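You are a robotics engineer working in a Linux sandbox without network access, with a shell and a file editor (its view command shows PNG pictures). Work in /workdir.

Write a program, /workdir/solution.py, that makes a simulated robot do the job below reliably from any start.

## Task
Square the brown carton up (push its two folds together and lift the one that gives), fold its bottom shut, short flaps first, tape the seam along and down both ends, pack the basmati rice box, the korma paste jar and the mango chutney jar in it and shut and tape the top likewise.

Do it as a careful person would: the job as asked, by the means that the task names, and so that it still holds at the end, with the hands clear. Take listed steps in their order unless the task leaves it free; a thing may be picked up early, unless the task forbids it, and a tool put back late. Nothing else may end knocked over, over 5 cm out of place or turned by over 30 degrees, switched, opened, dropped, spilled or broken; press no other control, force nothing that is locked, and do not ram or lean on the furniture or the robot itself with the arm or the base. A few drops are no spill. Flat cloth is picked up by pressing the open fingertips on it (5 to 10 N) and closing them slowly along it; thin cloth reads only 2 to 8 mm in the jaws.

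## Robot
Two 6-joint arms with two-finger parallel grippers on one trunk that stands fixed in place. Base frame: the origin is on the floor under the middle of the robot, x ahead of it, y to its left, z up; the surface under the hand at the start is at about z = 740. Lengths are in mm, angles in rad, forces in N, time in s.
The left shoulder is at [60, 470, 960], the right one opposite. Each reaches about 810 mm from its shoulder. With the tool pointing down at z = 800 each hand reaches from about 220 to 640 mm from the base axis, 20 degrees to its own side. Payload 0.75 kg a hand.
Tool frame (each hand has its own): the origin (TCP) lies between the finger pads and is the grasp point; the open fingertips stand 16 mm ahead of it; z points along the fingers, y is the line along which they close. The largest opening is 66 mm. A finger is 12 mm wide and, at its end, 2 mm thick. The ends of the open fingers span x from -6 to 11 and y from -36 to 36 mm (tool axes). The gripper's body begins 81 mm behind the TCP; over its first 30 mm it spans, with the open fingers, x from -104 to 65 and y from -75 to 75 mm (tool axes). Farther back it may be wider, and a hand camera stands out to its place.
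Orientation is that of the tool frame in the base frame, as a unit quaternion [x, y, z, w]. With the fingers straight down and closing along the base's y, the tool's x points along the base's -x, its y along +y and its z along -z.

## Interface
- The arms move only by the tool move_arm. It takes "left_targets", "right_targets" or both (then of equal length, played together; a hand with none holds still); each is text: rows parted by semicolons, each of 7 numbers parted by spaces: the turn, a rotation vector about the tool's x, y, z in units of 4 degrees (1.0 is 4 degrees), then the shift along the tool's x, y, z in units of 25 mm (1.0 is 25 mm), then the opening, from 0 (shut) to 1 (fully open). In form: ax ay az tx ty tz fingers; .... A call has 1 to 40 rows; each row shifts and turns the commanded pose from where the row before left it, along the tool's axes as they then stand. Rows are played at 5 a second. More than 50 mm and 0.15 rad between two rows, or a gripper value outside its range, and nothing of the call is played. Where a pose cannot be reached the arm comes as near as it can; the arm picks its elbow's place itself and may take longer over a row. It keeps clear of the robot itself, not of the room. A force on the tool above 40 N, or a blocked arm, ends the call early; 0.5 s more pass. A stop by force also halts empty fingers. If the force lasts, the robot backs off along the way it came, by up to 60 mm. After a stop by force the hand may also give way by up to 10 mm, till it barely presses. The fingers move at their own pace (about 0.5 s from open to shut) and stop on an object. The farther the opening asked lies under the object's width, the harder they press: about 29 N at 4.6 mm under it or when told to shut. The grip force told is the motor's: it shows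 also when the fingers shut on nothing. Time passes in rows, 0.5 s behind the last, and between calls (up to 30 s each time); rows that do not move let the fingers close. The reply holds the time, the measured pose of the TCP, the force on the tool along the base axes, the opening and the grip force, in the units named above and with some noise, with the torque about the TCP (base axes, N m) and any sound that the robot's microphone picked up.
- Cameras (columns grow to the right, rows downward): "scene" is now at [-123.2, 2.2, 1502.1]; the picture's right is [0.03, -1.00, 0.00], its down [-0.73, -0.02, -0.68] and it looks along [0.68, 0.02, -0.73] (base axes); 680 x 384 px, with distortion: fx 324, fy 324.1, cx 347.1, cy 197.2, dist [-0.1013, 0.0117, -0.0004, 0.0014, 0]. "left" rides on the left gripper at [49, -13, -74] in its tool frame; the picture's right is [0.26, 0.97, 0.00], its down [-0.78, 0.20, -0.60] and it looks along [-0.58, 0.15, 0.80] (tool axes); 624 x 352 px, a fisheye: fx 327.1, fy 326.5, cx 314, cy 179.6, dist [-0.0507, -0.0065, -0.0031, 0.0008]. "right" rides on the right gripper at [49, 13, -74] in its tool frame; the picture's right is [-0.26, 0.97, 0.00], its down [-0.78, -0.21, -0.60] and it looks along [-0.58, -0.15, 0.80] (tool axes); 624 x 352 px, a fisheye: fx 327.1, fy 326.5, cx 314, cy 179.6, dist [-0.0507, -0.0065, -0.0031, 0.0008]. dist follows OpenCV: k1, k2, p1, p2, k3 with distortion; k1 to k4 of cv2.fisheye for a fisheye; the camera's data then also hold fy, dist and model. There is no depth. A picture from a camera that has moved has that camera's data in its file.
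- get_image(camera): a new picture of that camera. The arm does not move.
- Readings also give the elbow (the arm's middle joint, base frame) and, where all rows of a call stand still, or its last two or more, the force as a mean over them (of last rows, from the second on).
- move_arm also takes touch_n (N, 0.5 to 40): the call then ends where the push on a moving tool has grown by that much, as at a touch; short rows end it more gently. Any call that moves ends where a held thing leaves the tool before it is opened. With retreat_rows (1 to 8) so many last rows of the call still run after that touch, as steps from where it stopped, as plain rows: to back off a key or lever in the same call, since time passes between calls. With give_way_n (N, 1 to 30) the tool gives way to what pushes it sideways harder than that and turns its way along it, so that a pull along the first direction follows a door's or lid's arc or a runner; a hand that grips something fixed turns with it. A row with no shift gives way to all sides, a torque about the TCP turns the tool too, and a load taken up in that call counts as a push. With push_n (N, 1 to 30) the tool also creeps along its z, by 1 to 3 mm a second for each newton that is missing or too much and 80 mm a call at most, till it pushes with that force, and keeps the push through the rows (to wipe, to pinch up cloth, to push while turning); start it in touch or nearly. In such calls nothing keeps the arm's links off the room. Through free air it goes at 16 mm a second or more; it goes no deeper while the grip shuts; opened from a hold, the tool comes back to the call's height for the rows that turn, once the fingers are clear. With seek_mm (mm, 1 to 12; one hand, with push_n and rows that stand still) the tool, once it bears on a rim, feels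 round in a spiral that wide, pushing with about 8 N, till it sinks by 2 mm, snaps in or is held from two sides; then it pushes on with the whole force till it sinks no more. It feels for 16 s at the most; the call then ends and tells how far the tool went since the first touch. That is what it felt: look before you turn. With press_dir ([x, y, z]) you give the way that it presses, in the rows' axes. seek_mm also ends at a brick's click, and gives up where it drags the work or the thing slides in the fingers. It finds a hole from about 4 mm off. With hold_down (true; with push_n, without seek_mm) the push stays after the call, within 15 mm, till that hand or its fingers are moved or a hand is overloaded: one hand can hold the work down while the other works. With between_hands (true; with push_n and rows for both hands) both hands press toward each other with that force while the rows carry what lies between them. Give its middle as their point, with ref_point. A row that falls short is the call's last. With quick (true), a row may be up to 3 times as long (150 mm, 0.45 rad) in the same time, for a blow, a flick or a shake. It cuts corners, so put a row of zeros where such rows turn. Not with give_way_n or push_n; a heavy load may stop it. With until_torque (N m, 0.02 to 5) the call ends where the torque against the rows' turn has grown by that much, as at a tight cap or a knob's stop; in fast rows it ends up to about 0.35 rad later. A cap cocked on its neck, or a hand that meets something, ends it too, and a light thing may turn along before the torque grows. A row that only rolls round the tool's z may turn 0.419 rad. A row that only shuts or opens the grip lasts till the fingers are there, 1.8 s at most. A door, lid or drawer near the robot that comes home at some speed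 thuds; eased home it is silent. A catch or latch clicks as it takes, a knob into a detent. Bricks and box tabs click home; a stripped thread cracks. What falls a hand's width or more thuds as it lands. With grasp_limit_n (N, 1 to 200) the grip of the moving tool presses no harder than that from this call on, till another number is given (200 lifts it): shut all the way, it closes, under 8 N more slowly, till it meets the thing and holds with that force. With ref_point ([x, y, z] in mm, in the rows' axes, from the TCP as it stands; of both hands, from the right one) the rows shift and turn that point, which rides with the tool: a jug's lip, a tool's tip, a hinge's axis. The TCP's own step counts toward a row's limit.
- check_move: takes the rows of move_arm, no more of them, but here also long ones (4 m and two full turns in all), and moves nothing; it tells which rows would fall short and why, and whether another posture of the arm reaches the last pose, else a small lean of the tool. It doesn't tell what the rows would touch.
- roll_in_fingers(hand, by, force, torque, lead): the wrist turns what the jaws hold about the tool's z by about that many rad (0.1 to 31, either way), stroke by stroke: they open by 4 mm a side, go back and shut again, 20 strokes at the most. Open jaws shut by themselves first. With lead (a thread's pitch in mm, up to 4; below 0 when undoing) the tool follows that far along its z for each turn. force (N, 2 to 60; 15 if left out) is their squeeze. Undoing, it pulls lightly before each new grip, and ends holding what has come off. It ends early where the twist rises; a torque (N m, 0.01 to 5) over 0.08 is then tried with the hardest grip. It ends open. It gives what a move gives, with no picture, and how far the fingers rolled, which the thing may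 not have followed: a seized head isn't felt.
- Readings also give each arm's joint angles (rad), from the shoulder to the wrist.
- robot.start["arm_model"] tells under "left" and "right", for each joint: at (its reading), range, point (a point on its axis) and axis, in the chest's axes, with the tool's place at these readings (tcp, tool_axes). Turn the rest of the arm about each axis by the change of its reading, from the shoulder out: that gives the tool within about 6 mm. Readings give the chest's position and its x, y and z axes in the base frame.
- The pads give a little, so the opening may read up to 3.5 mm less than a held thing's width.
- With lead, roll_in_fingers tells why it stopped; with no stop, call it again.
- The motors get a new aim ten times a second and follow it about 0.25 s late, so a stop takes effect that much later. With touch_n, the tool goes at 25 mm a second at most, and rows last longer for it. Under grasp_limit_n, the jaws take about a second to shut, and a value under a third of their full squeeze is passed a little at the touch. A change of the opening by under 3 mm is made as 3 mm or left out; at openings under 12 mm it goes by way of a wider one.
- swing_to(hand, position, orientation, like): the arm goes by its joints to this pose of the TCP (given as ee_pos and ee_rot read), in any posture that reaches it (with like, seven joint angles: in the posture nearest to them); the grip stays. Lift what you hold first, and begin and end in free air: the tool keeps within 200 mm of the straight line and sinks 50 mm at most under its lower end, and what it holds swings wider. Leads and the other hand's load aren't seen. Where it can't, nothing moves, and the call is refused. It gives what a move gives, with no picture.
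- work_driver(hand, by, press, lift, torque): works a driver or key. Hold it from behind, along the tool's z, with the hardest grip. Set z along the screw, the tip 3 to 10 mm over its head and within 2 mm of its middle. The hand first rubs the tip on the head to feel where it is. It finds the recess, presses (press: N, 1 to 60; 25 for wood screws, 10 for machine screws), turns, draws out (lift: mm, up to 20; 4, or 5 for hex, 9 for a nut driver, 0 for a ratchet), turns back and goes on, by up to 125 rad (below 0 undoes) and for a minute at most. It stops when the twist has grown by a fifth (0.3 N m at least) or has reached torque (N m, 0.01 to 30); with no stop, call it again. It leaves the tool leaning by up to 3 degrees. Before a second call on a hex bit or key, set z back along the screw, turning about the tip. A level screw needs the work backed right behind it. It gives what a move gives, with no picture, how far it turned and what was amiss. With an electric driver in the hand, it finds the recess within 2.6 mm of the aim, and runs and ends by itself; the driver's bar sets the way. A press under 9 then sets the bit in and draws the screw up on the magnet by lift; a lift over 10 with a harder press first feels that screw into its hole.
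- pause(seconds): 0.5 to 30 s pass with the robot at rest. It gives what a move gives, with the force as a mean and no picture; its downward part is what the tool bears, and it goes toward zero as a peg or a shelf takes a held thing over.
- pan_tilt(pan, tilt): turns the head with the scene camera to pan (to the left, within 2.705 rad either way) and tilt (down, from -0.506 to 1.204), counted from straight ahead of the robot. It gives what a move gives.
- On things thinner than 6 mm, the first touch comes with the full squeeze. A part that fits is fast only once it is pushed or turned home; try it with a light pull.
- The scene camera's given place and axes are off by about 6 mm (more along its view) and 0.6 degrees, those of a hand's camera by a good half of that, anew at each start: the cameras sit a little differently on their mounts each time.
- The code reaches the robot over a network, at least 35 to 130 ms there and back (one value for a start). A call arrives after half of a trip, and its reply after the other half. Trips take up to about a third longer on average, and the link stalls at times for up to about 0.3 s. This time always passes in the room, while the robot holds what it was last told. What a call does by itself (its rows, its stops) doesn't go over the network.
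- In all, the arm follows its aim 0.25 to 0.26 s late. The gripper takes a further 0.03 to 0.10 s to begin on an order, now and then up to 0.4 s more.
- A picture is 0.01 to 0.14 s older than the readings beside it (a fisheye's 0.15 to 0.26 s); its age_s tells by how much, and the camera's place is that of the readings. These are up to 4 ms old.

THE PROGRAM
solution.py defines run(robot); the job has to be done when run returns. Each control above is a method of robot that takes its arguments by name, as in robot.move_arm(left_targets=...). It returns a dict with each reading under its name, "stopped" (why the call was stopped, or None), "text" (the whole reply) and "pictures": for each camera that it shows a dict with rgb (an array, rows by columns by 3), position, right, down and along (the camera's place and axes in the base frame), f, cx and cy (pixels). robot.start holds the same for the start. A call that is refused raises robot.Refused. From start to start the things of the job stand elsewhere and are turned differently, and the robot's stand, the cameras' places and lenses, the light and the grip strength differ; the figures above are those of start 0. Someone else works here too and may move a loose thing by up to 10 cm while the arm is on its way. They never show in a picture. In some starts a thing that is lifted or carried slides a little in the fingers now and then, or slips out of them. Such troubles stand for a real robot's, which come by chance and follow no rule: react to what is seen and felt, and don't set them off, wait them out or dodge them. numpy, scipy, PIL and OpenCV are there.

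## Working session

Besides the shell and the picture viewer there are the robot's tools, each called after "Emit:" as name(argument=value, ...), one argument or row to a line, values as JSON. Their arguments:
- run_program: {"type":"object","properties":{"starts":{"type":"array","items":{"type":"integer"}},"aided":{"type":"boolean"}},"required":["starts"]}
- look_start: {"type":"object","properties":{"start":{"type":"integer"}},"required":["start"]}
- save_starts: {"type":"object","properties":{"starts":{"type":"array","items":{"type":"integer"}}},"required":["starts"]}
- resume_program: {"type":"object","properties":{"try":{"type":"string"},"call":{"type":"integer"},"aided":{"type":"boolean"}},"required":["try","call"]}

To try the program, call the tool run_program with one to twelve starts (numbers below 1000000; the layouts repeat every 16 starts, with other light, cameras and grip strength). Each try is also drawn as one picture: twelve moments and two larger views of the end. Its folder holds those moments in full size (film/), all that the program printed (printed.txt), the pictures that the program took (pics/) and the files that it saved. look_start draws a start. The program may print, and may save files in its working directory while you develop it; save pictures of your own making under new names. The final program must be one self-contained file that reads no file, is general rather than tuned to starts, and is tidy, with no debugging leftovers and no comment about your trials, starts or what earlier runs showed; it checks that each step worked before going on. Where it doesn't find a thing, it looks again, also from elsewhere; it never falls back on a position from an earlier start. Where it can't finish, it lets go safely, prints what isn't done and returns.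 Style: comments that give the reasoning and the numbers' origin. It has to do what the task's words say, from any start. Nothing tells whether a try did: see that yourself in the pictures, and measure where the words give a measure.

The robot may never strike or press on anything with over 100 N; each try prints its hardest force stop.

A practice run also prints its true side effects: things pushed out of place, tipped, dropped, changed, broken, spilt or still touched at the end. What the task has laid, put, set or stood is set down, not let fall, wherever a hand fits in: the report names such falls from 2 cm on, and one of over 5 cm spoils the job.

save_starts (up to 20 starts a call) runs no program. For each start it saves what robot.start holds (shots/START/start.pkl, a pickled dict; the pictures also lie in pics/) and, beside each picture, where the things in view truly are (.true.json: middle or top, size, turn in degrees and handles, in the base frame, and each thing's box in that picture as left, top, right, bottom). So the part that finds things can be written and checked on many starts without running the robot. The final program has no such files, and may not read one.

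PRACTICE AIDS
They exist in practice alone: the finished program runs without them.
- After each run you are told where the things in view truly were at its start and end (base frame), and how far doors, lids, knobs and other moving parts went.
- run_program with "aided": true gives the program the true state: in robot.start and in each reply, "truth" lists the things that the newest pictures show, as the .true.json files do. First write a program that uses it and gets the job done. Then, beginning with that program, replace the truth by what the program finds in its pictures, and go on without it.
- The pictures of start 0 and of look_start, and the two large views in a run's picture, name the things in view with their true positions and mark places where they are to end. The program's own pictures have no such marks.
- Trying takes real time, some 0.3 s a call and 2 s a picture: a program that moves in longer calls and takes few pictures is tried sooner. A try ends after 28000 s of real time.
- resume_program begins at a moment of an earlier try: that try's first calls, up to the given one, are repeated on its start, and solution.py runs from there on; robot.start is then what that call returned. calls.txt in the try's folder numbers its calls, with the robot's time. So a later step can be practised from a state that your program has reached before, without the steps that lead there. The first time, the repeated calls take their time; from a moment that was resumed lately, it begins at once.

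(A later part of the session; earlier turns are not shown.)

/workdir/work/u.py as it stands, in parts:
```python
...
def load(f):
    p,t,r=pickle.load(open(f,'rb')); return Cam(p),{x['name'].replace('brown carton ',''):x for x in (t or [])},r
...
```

```bash
cd /workdir && ./rr
```

```text
#### 091_start2
== 2 fetch_all @69 t=105 real 0
   [70] lying [ 400.7 -248.2] psi -12.3 sh 2 flaps [0 0 0 0 0 0 0 0] tilt 0 z 742 
  [71] r [ 233 -504  900] e[1 1 0] F[ 1 -1  4] w0.0 | 
  [72] r [ 340 -528  784] e[ 0 -1 -1] F[ 1 -2  4] w0.0 | 
  [73] r [ 339 -528  766] e[-1 -1 -1] F[ 2 -1  4] w0.0 | 
  [74] r [ 338 -528  761] e[-2  0 -1] F[ 2 -1  4] w0.0 | 
  [75] r [ 338 -527  757] e[-2  0 -1] F[ 1 -1  4] w0.0 | 
  [76] r [ 338 -527  754] e[-2  0  0] F[ 2 -1  4] w0.0 | 
  [77] r [ 338 -527  753] e[-2  0  2] F[-4 -1 18] w0.0 | 
  [78] r [ 366 -385  754] e[-6 -2 -4] F[-5 -2  5] w0.0 | 
  [79] r [ 365 -398  760] e[-3  2 -8] F[ 7  0 -8] w0.0 | 
  [80] r [ 261 -423  897] e[ 1  2 -3] F[7 0 0] w0.0 | 
  [81] r [ 299 -470 1052] e[ 38 -46 152] F[ 0  0 -4] w0.0 | 
   [83] lying [ 434.6 -129.8] psi -14.5 sh 2 flaps [0 0 0 0 0 0 0 0] tilt 0 z 742 
   [85] lying [ 434.6 -129.8] psi -14.5 sh 2 flaps [0 0 0 0 0 0 0 0] tilt 0 z 742 
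  [86] l [393  86 891] e[-4  2 -9] F[-7  7  1] w0.0 | r [ 253 -429  897] e[-2  0 -3] F[7 0 0] w0.0 | 
  [87] l [467   8 778] e[-1  6 -8] F[-13  14   2] w0.0 | r [ 362 -406  786] e[-1  0  1] F[2 0 4] w0.0 | 
  [88] l [467   7 766] e[-2  5 -8] F[-10  11   3] w0.0 | r [ 362 -406  765] e[-1  0 -1] F[2 0 3] w0.0 | 
  [89] l [467   8 762] e[-2  6 -9] F[-11  11   3] w0.0 | r [ 361 -406  761] e[-2  0 -1] F[ 0 -1  4] w0.0 | 
  [90] l [468   6 760] e[-1  4 -7] F[-1  1  3] w0.0 | r [ 361 -406  757] e[-2  0 -1] F[-1 -1  5] w0.0 | 
  [91] l [469   6 759] e[ 0  4 -4] F[0 0 6] w0.0 | r [ 360 -406  753] e[-2  0  0] F[-2 -2  8] w0.0 | 
  [92] r [ 361 -406  753] e[-2  0  3] F[-8 -4 25] w0.0 | 
  [93] l [412  27 758] e[14  9  0] F[ 5  0 10] w0.0 | r [ 408 -350  754] e[ -2 -13  -4] F[-8 -7  2] w0.0 | 
  [94] l [406  46 759] e[ -9  -5 -15] F[  8 -14  -2] w0.0 | r [ 408 -370  757] e[ -7   0 -11] F[ 4  1 -7] w0.0 | 
  [95] l [343 137 886] e[ -1   2 -14] F[ 7 -7 -2] w0.0 | r [ 307 -399  895] e[-2  1 -5] F[ 7  1 -1] w0.0 | 
  [96] l [ 302  468 1056] e[-42 333 156] F[6 0 3] w0.0 | 
  [97] r [ 299 -468 1052] e[-10 -68 152] F[ 2  0 -4] w0.0 | 
   [99] lying [422.2 -85.8] psi -2.0 sh 2 flaps [0 0 0 0 0 0 0 0] tilt 0 z 742 
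   [101] lying [422.2 -85.8] psi -2.0 sh 2 flaps [0 0 0 0 0 0 0 0] tilt 0 z 742 
== 3 open_up @101 t=150 real 73
  [102] l [350 137 895] e[-5  4 -5] F[-7  6  1] w0.0 | r [ 306 -402  901] e[ 0 -1  1] F[1 1 5] w0.0 | 
  [103] l [426  51 779] e[ 0  1 -6] F[ 2 -3  4] w0.0 | r [ 412 -371  784] e[ 0  0 -1] F[3 0 4] w0.0 | 
  [104] l [426  52 769] e[-1  1 -4] F[ 1 -1  4] w0.0 | r [ 411 -371  765] e[-1  1 -2] F[-1  0  4] w0.0 | 
  [105] l [425  52 764] e[-2  2 -5] F[-1  0  3] w0.0 | r [ 411 -371  761] e[-1  1 -2] F[0 1 3] w0.0 | 
  [106] l [426  52 761] e[-1  2 -4] F[ 1 -1  4] w0.0 | r [ 411 -371  756] e[-1  1 -2] F[1 0 4] w0.0 | 
  [107] l [426  52 758] e[-1  2 -2] F[-2  4  9] w0.0 | r [ 410 -371  753] e[-2  0 -2] F[-2  1  2] w0.0 | 
  [108] l [426  52 758] e[-1  2  2] F[-3  5 13] w0.0 | r [ 410 -372  752] e[-2  0  1] F[-2 -2 11] w0.0 | 
  [109] l [430  43 758] e[15 21  0] F[-12  20  18] w0.0 | r [ 405 -348  752] e[-5 -5 -9] F[ 7  1 -4] w0.0 | 
touch 6.3 5.899999999999977 382.77360707565714
  [110] l [430  43 758] e[14 21  0] F[-12  20  19] w0.0 | r [ 404 -347  755] e[ -6  -4 -10] F[ 1 -1 -4] w0.0 | 
touch 6.3 2.7000000000000455 381.7933735851333
  [111] l [430  42 758] e[14 21  0] F[-6 16 19] w0.0 | r [ 404 -347  757] e[ -6  -3 -10] F[ 7  0 -6] w0.0 | 
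touch 6.3 0.6000000000000227 380.9657752216536
  [112] l [424  30 758] e[29 27  0] F[-6 18 15] w0.0 | r [ 406 -346  756] e[  1 -19 -11] F[ 6 -9  0] w0.0 | 
  [113] l [424  29 758] e[27 26 -5] F[ 0 11  8] w0.0 | r [ 411 -338  840] e[  7 -37 -12] F[ -1 -19  -3] w0.0 | 
span 367.1725449835913 368.21202907324226
  [114] l [423  28 758] e[8 6 0] F[-4  7 11] w0.0 | r [ 410 -349  761] e[ 0 -6 -4] F[ 1 -3  4] w0.0 | 
  [115] l [420  32 758] e[ 5 11  0] F[-15  21  19] w0.0 | r [ 408 -347  761] e[-2 -4 -6] F[2 0 2] w0.0 | 
touch 4.8 -4.7999999999999545 370.65894176551717
  [116] l [420  34 758] e[ 5 12  0] F[-11  17  18] w0.0 | r [ 409 -347  761] e[-2 -3 -3] F[-1  0  3] w0.0 | 
touch 4.8 -4.100000000000023 371.5440223107543
  [117] l [420  34 758] e[ 5 12  0] F[-17  22  20] w0.0 | r [ 408 -347  757] e[-2 -3 -4] F[-2 -1  4] w0.0 | 
touch 4.8 -0.2999999999999545 371.19319959690796
  [118] l [427  28 758] e[40 33  0] F[-2 19 15] w0.0 | r [ 411 -348  755] e[  8 -29  -6] F[  4 -15   6] w0.0 | 
  [119] l [426  28 758] e[39 33 -7] F[ 0 13  8] w0.0 | r [ 412 -342  831] e[ 10 -49 -14] F[ -2 -23  -3] w0.0 | 
span 366.75818516683177 369.0594078031817
  [120] l [426  28 758] e[11  6  0] F[-1  4 11] w0.0 | r [ 410 -349  756] e[ 0 -5 -2] F[ 0 -3  5] w0.0 | 
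  [121] l [422  31 758] e[7 9 0] F[-16  22  19] w0.0 | r [ 409 -350  755] e[-1 -6 -5] F[-3 -2  3] w0.0 | 
touch 7.6 4.2000000000000455 372.0401177555514
  [122] l [422  33 758] e[ 7 11  0] F[-16  22  20] w0.0 | r [ 408 -350  755] e[-2 -6 -9] F[ 6 -1 -2] w0.0 | 
touch 7.6 4.300000000000068 373.60080584946417
  [123] l [423  34 758] e[ 7 12  0] F[-14  19  21] w0.0 | r [ 407 -350  757] e[ -3  -6 -11] F[ 5 -1 -4] w0.0 | 
touch 7.6 2.7000000000000455 374.5644581858836
  [124] l [423  33 758] e[ 8 11  0] F[-16  23  21] w0.0 | r [ 405 -348  758] e[ -5  -4 -12] F[ 4  0 -5] w0.0 | 
touch 7.6 1.7000000000000455 372.26980980651064
  [125] l [423  33 758] e[ 8 11  0] F[-13  19  19] w0.0 | r [ 406 -348  759] e[ -4  -5 -12] F[ 6  1 -5] w0.0 | 
touch 7.6 0.20000000000004547 372.51080299369823
  [126] l [427  26 758] e[40 32  0] F[-5 21 16] w0.0 | r [ 410 -350  757] e[  7 -31 -14] F[  7 -13  -4] w0.0 | 
  [127] l [427  27 758] e[40 31 -7] F[-2 17 10] w0.0 | r [ 413 -341  839] e[ 11 -47 -16] F[ -2 -21  -2] w0.0 | 
span 367.19566111547385 367.7439209886763
  [128] l [427  25 759] e[12  3  0] F[3 0 8] w0.0 | r [ 412 -352  764] e[ 2 -8 -4] F[ 0 -3  4] w0.0 | 
  [129] l [423  31 758] e[8 9 0] F[-11  16  19] w0.0 | r [ 410 -349  764] e[ 0 -5 -7] F[ 4 -1  1] w0.0 | 
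touch 3.3 -8.700000000000045 370.7960356726686
  [130] l [423  31 758] e[8 9 0] F[-7 12 18] w0.0 | r [ 411 -350  758] e[ 1 -6 -6] F[-1 -2  3] w0.0 | 
touch 3.3 -3.1000000000000227 371.7225958673366
  [131] l [424  30 758] e[9 9 0] F[-8 12 20] w0.0 | r [ 412 -350  755] e[ 1 -7 -6] F[-2 -2  4] w0.0 | 
touch 3.3 -0.10000000000002274 371.4202201094949
  [132] l [428  26 758] e[46 36  0] F[-7 27 20] w0.0 | r [ 414 -350  753] e[ 12 -35  -8] F[  5 -17   5] w0.0 | 
  [133] l [428  26 759] e[45 35 -8] F[-1 18  8] w0.0 | r [ 416 -344  828] e[ 15 -54 -17] F[  0 -24  -3] w0.0 | 
span 367.21289671484533 368.8826512484585
  [134] l [428  25 759] e[13  4  0] F[ 1  0 10] w0.0 | r [ 411 -351  753] e[ 1 -8 -6] F[-1 -2  4] w0.0 | 
  [135] l [424  32 758] e[ 9 10  0] F[-15  21  20] w0.0 | r [ 410 -350  753] e[ 0 -7 -9] F[-1 -2  2] w0.0 | 
touch 6.3 5.2000000000000455 372.7166542509527
  [136] l [425  31 758] e[10  9  0] F[-18  23  21] w0.0 | r [ 408 -350  753] e[ -2  -6 -12] F[ 2 -1 -3] w0.0 | 
touch 6.3 4.899999999999977 371.86979757076796
  [137] l [425  31 758] e[10  9  0] F[-15  21  20] w0.0 | r [ 408 -349  755] e[ -2  -6 -14] F[ 4 -1 -6] w0.0 | 
touch 6.3 2.7000000000000455 371.3541125477417
  [138] l [425  32 758] e[10 10  0] F[-12  16  20] w0.0 | r [ 409 -349  759] e[ -1  -6 -13] F[ 4  0 -4] w0.0 | 
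touch 6.3 -0.7999999999999545 371.87647813171566
  [139] l [430  25 758] e[48 35  0] F[-7 25 17] w0.0 | r [ 411 -350  757] e[  9 -35 -15] F[  6 -16   0] w0.0 | 
  [140] l [430  26 759] e[47 35 -8] F[ 2 15  8] w0.0 | r [ 415 -341  839] e[ 14 -51 -16] F[ -1 -21  -2] w0.0 | 
span 366.7223334270871 367.77143203990835
  [141] l [429  24 759] e[14  3  1] F[ 1  3 10] w0.0 | r [ 416 -352  764] e[ 5 -9 -4] F[ 2 -2  4] w0.0 | 
<run_path>.Setback: the flat carton does not open
```

```bash
cd /workdir && python3 - <<'E'
import pickle,glob,cv2,numpy as np
f=sorted(glob.glob('runs/086_start2/p/*l.pkl'))[0]; p,T,r,n=pickle.load(open(f,'rb')); a=p['rgb'][...,::-1]
f=sorted(glob.glob('runs/091_start2/p/*r.pkl'))[0]; p,T,r,n=pickle.load(open(f,'rb')); b=p['rgb'][...,::-1]
g=lambda x:(255*(x/255.)**0.55).astype(np.uint8)
f=sorted(glob.glob('runs/086_start2/p/*s.pkl'))[0]; p,T,r,n=pickle.load(open(f,'rb')); c=p['rgb'][...,::-1]
cv2.imwrite('work/m.png',np.vstack([np.hstack([g(a),g(b)]),cv2.resize(g(c[130:234,240:552]),None,fx=4,fy=4,interpolation=cv2.INTER_CUBIC)]))
E
```

```text
(no output)
```

View /workdir/work/m.png

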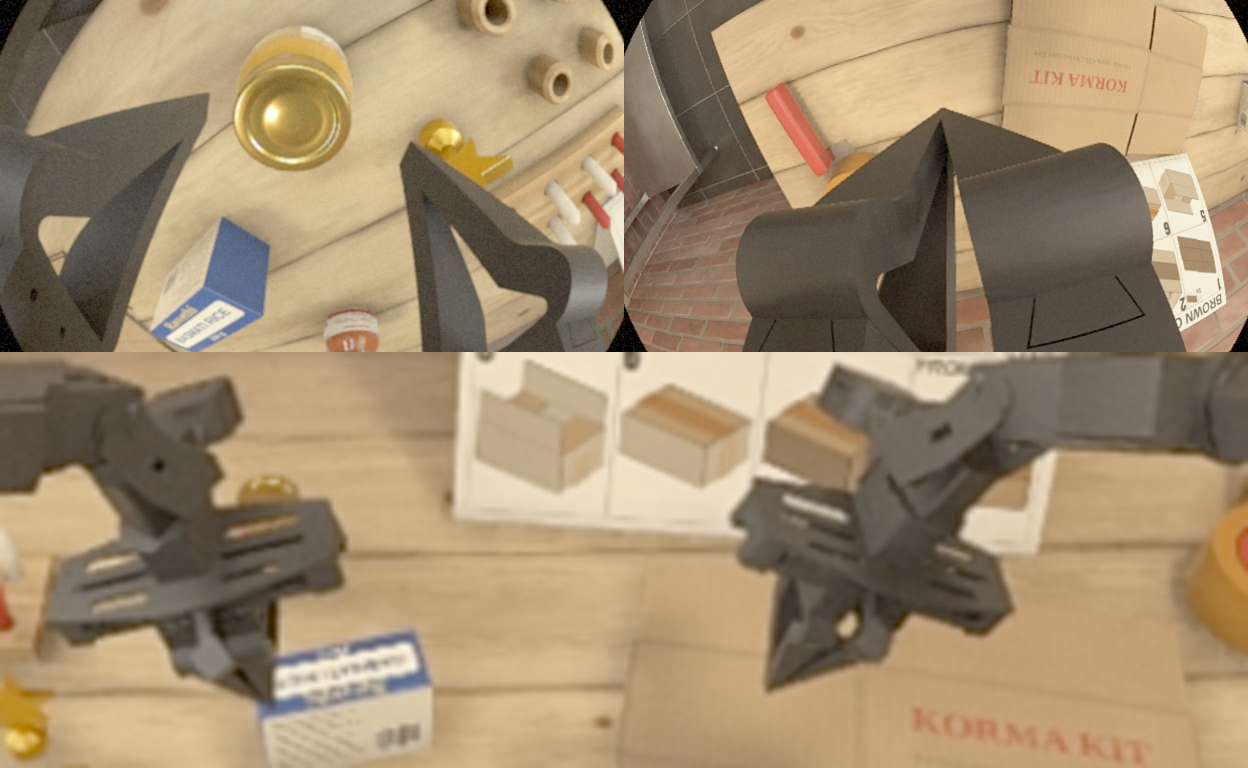

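```bash
cd /workdir && ls && cat src/a_head.py src/b_arms.py
```

```text
__pycache__
bld
dev
last
lg
mk
pics
rr
runs
shots
solution.py
src
start0
work
"""Squares the brown carton, shuts and tapes its bottom, packs it, and shuts and tapes its top.

Lengths are in mm and angles in degrees, in the robot's base frame.
"""
from collections import namedtuple

import cv2
import numpy as np
from scipy import ndimage, optimize
from scipy.spatial.transform import Rotation

X, Y, Z = np.eye(3)
HANDS = ("left", "right")
SIDE = {"left": 1, "right": -1}
TABLE = 740.0


class Setback(Exception):
    """A step did not go as planned; the job lets go, looks again and goes on from what it sees."""


class GiveUp(Exception):
    """The job cannot be carried on."""


# ------------------------------------------------------------------------------------------------
# Geometry
# ------------------------------------------------------------------------------------------------

def vec(*numbers):
    return np.array(numbers, float)


def norm(v):
    return float(np.linalg.norm(v))


def unit(v):
    return np.asarray(v, float) / np.linalg.norm(v)


def level(v):
    return vec(v[0], v[1], 0)


def sin(degrees):
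    return np.sin(np.radians(degrees))


def cos(degrees):
    return np.cos(np.radians(degrees))


def heading(degrees):
    return vec(cos(degrees), sin(degrees), 0)


def bearing(v):
    return float(np.degrees(np.arctan2(v[1], v[0])))


def wrap(degrees, period=360):
    return (degrees + period / 2) % period - period / 2


def turn(axis, degrees):
    return Rotation.from_rotvec(unit(axis) * np.radians(degrees)).as_matrix()


def angle_between(first, second):
    return float(np.degrees(Rotation.from_matrix(first.T @ second).magnitude()))


def tool_axes(fingers, jaws):
    """The tool's axes with its fingers along one direction, closing as nearly as may be along another."""
    z = unit(fingers)
    y = unit(jaws - z * (jaws @ z))
    return np.column_stack([np.cross(y, z), y, z])


class Frame:
    """A place on the table. w points along the bearing psi and u a quarter turn to the left of it.

    For the carton, u runs along its long walls toward the left hand's end, w away from the robot.
    """

    def __init__(self, centre, psi):
        self.c, self.psi = level(centre), float(psi)
        self.w, self.u = heading(psi), heading(psi + 90)

    def at(self, u, w, z):
        return self.c + u * self.u + w * self.w + z * Z

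    def local(self, point):
        d = point - self.c
        return vec(d @ self.u, d @ self.w, d[2])

    def near(self, other, mm, degrees):
        return norm(self.c - other.c) <= mm and abs(wrap(self.psi - other.psi)) <= degrees


# ------------------------------------------------------------------------------------------------
# The arms
# ------------------------------------------------------------------------------------------------

# Sizes from robot.start["arm_model"]. The upper arm is cranked by 60 mm over its 300 mm.
SHOULDER = {h: vec(60, 470 * SIDE[h], 960) for h in HANDS}
UPPER_ARM, FOREARM, WRIST_TO_TCP = 305.9, 300.0, 199.7
CRANK = np.degrees(np.arctan2(60, 300))
JOINT_LOW = vec(-172, -102, 4, -172, -103, -173)
JOINT_HIGH = vec(172, 69.5, 176, 172, 124, 173)
STRETCH = 588        # shoulder to wrist; 10 mm more and the robot calls the arm stretched
TIP = 16             # the fingertips stand this far ahead of the TCP
OPENING = 66
DOWN = tool_axes(-Z, Y)


class Pose(namedtuple("Pose", "p axes grip", defaults=[None])):
    """The TCP's place, the tool's axes and the opening (0 to 1; None leaves it as it is)."""

    def shifted(self, step):
        return self._replace(p=self.p + step)

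    def gripping(self, grip):
        return self._replace(grip=grip)


# Straight ahead of each shoulder the arms hide nothing of the work from the head's camera.
HOME = {h: Pose(vec(300, 470 * SIDE[h], 1060), DOWN) for h in HANDS}


def stretch(hand, pose):
    return norm(pose.p - WRIST_TO_TCP * pose.axes[:, 2] - SHOULDER[hand])


def joints_for(hand, pose):
    """Waist, shoulder, elbow, roll, pitch and twist for a pose, with the elbow up; None if too far."""
    d = pose.p - WRIST_TO_TCP * pose.axes[:, 2] - SHOULDER[hand]
    length = norm(d)
    if length > STRETCH + 9:
        return None
    ahead = unit(level(d))
    side = np.cross(Z, ahead)
    rise = np.arctan2(d[2], d @ ahead) + np.arccos(
        (UPPER_ARM ** 2 + length ** 2 - FOREARM ** 2) / (2 * UPPER_ARM * length))
    fore = unit(d - UPPER_ARM * (ahead * np.cos(rise) + Z * np.sin(rise)))
    shoulder = 90 - np.degrees(rise) - CRANK
    elbow = 90 - np.degrees(np.arctan2(fore[2], fore @ ahead)) - shoulder
    _, y, z = pose.axes.T
    up = np.cross(fore, side)
    roll = np.arctan2(z @ side, -(z @ up))
    hinge = side * np.cos(roll) + up * np.sin(roll)
    pitch = np.arccos(np.clip(fore @ z, -1, 1))
    twist = np.arctan2(np.cross(hinge, y) @ z, hinge @ y)
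    return vec(bearing(ahead), shoulder, elbow, *np.degrees([roll, pitch, twist]))


def pose_for(hand, joints):
    waist, shoulder, elbow, roll, pitch, twist = joints
    ahead, side = heading(waist), heading(waist + 90)
    upper = ahead * sin(shoulder + CRANK) + Z * cos(shoulder + CRANK)
    fore = ahead * sin(shoulder + elbow) + Z * cos(shoulder + elbow)
    up = np.cross(fore, side)
    z = fore * cos(pitch) + (side * sin(roll) - up * cos(roll)) * sin(pitch)
    hinge = side * cos(roll) + up * sin(roll)
    y = hinge * cos(twist) + np.cross(z, hinge) * sin(twist)
    return Pose(SHOULDER[hand] + UPPER_ARM * upper + FOREARM * fore + WRIST_TO_TCP * z, tool_axes(z, y))


def within_reach(hand, pose, axis=None):
    """The pose, leaned about its TCP (about the given axis, else toward the shoulder) till the arm reaches it."""
    if axis is None:
        axis = np.cross(pose.axes[:, 2], SHOULDER[hand] - pose.p)
    for degrees in range(60):
        leaned = min((pose._replace(axes=turn(axis, sign * degrees) @ pose.axes) for sign in (1, -1)),
                     key=lambda option: stretch(hand, option))
        if stretch(hand, leaned) <= STRETCH and joints_for(hand, leaned)[1] <= 66:
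            return leaned
    raise Setback(f"the {hand} hand cannot reach {pose.p.round()}")


def either_way(hand, pose, twist):
    """The jaws grip alike after half a turn: the way round that leaves the last joint nearer to twist."""
    def miss(option):
        return abs(joints_for(hand, within_reach(hand, option))[5] - twist)
    return min((pose, pose._replace(axes=pose.axes @ turn(Z, 180))), key=miss)


def fingers_at(hand, tip, outward, lean, camera, grip=0):
    """Fingertips at a point, the wrist leaned outward, the hand's camera turned from there by so many degrees."""
    x = turn(Z, camera) @ outward
    axes = turn(np.cross(Z, outward), lean) @ tool_axes(-Z, np.cross(-Z, x))
    return within_reach(hand, Pose(tip - TIP * axes[:, 2], axes, grip))


def overreach(hand, point, force):
    """How far beyond a point the soft arm must aim to push on it with a force (N).

    The waist gives about 0.75 degrees per N m and shoulder and elbow a third of that; along the
    arm only the wrist gives.
    """
    out = level(point - SHOULDER[hand])
    lever = out @ out / 1000
    ahead = unit(out)
    side = np.cross(Z, ahead)
    return (side * (force @ side) * (0.013 * lever + 0.3) + ahead * (force @ ahead) * 0.3
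            + Z * force[2] * (0.0045 * lever + 0.2))


class Arms:
    """Moves the arms by absolute poses. The robot takes steps from its last aim, so that is kept here."""

    def __init__(self, robot):
        self.robot, self.reply = robot, robot.start
        self.aim = {h: self.measured(h).gripping(min(1, self.width(h) / OPENING)) for h in HANDS}
        self.heard = ""

    def call(self, control, **arguments):
        try:
            reply = getattr(self.robot, control)(**arguments)
        except self.robot.Refused as refusal:
            raise Setback(f"{control} was refused: {refusal}") from None
        if "left_ee_pos" in reply:
            self.reply = reply
        self.heard += " ".join(line for line in reply["text"].splitlines() if line.startswith("heard"))
        return reply

    def measured(self, hand):
        return Pose(vec(*self.reply[hand + "_ee_pos"]), Rotation.from_quat(self.reply[hand + "_ee_rot"]).as_matrix())

    def width(self, hand):
        return self.reply[hand + "_width"]

    def force(self, hand):
        return vec(*self.reply[hand + "_contact_force"])

    def play(self, paths, **options):
        """Plays a pose a row for each hand. A call that ends early is a setback."""
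        for hand, path in paths.items():
            joints = [joints_for(hand, pose) for pose in path]
            if any(q is None or (q < JOINT_LOW).any() or (q > JOINT_HIGH).any() for q in joints):
                raise Setback(f"the {hand} arm cannot follow its way to {path[-1].p.round()}")
        for first in range(0, max(map(len, paths.values())), 40):
            rows = {}
            for hand, path in paths.items():
                lines = []
                for pose in path[first:first + 40]:
                    last = self.aim[hand]
                    pose = pose.gripping(last.grip if pose.grip is None else pose.grip)
                    spin = np.degrees(Rotation.from_matrix(last.axes.T @ pose.axes).as_rotvec()) / 4
                    shift = last.axes.T @ (pose.p - last.p) / 25
                    lines.append(" ".join(f"{n:.4f}" for n in (*spin, *shift, pose.grip)))
                    self.aim[hand] = pose
                rows[hand + "_targets"] = ";".join(lines)
            reply = self.call("move_arm", **rows, **options)
            if reply["stopped"] or "out of reach" in reply["text"] or "clear of" in reply["text"]:
                for hand in paths:
                    self.aim[hand] = self.measured(hand).gripping(self.aim[hand].grip)
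                raise Setback(reply["stopped"] or "an arm fell short of its way")

    def glide(self, ways, step=30, spin=6, rest=0, **options):
        """Straight lines through each hand's pose or poses, the hands abreast, at most step mm and spin degrees a row."""
        ways = {h: [way] if isinstance(way, Pose) else way for h, way in ways.items()}
        paths = {h: [self.aim[h]] for h in ways}
        for goals in zip(*ways.values()):
            legs = [(paths[h][-1], goal) for h, goal in zip(ways, goals)]
            count = int(np.ceil(max(max(norm(b.p - a.p) / step, angle_between(a.axes, b.axes) / spin, 1)
                                    for a, b in legs)))
            for hand, (a, b) in zip(ways, legs):
                swing = Rotation.from_matrix(a.axes.T @ b.axes).as_rotvec()
                paths[hand] += [Pose(a.p + (b.p - a.p) * t, a.axes @ Rotation.from_rotvec(swing * t).as_matrix(), b.grip)
                                for t in np.arange(1, count + 1) / count]
        self.play({h: path[1:] + path[-1:] * rest for h, path in paths.items()}, **options)

    def shift(self, steps, **options):
        self.glide({h: self.aim[h].shifted(step) for h, step in steps.items()}, **options)

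    def grip(self, openings):
        """Four still rows let the fingers get there."""
        self.glide({h: self.aim[h].gripping(opening) for h, opening in openings.items()}, rest=3)

    def swing(self, goals, step=42, spin=8):
        """Through free air by the joints, which takes a long turn of the tool the way round that the wrist allows."""
        ends = {h: (joints_for(h, self.aim[h]), joints_for(h, goal)) for h, goal in goals.items()}
        if any(q is None for pair in ends.values() for q in pair):
            raise Setback("a pose is out of reach")
        count = 1
        while True:
            paths = {h: [pose_for(h, a + (b - a) * t).gripping(goals[h].grip) for t in np.linspace(0, 1, count + 1)]
                     for h, (a, b) in ends.items()}
            if all(norm(b.p - a.p) < step and angle_between(a.axes, b.axes) < spin
                   for path in paths.values() for a, b in zip(path, path[1:])):
                return self.play({h: path[1:] for h, path in paths.items()})
            count += 1 + count // 6

    def put_at(self, hand, pose):
        """The robot's own joint move. Its aim is absolute, so it also mends ours after stops and pushes."""
        waist, shoulder, elbow, roll, pitch, twist = np.radians(joints_for(hand, pose))
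        sign = -SIDE[hand]
        self.call("swing_to", hand=hand, position=pose.p.tolist(),
                  orientation=Rotation.from_matrix(pose.axes).as_quat().tolist(),
                  like=[float(q) for q in (sign * waist, shoulder, 0, elbow, sign * roll, pitch, sign * twist)])
        self.aim[hand] = pose.gripping(self.aim[hand].grip)

    def settle(self, points, weights=(1, 1, 0), within=5):
        """Weight and friction leave the tool off its aim: move the aim by the miss. Friction swallows less than 5 mm."""
        for _ in range(2):
            misses = {h: (point - self.measured(h).p) * weights for h, point in points.items()}
            misses = {h: miss for h, miss in misses.items() if norm(miss) > within}
            if not misses:
                return
            self.shift(misses, step=8, rest=1)

    def set_down(self, heights):
        """Lowers hands, expected to meet the table at those readings, till they stop following their aim."""
        self.shift({h: Z * min(0, z + 9 - self.measured(h).p[2]) for h, z in heights.items()}, step=8, rest=1)
        sinking = list(heights)
        free = {h: self.force(h)[2] for h in heights}
        for _ in range(9):
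            before = {h: self.measured(h).p[2] for h in sinking}
            self.shift({h: -4 * Z for h in sinking}, rest=1)
            sinking = [h for h in sinking if before[h] > heights[h] + 13
                       or before[h] - self.measured(h).p[2] > 1.5 and self.force(h)[2] < max(free[h], 4) + 5]
            if not sinking:
                return
        raise Setback(f"the {sinking[0]} hand does not come down where the table should be")

    @staticmethod
    def aside(hand, pose, height):
        """A pose over the work and nearer to the hand's shoulder, where the tool can turn clear of the other hand."""
        p = pose.p + 110 * unit(level(SHOULDER[hand] - pose.p))
        return within_reach(hand, pose._replace(p=vec(p[0], p[1], max(p[2], height))))

    def come(self, goals, height):
        """From home to poses over the work, whose highest part the fingertips clear at the given height."""
        self.swing({h: self.aside(h, goal, height) for h, goal in goals.items()})
        self.glide({h: [within_reach(h, goal.shifted(Z * max(0, height - goal.p[2]))), goal]
                    for h, goal in goals.items()}, step=25, rest=1)

    def leave(self, hands, height):
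        """Straight up to the given height, aside and home."""
        ways = {}
        for hand in hands:
            over = within_reach(hand, self.aim[hand].shifted(Z * max(0, height - self.aim[hand].p[2])))
            ways[hand] = [over, self.aside(hand, over, height)]
        self.glide(ways, step=20)
        for hand in hands:
            self.put_at(hand, HOME[hand])
```

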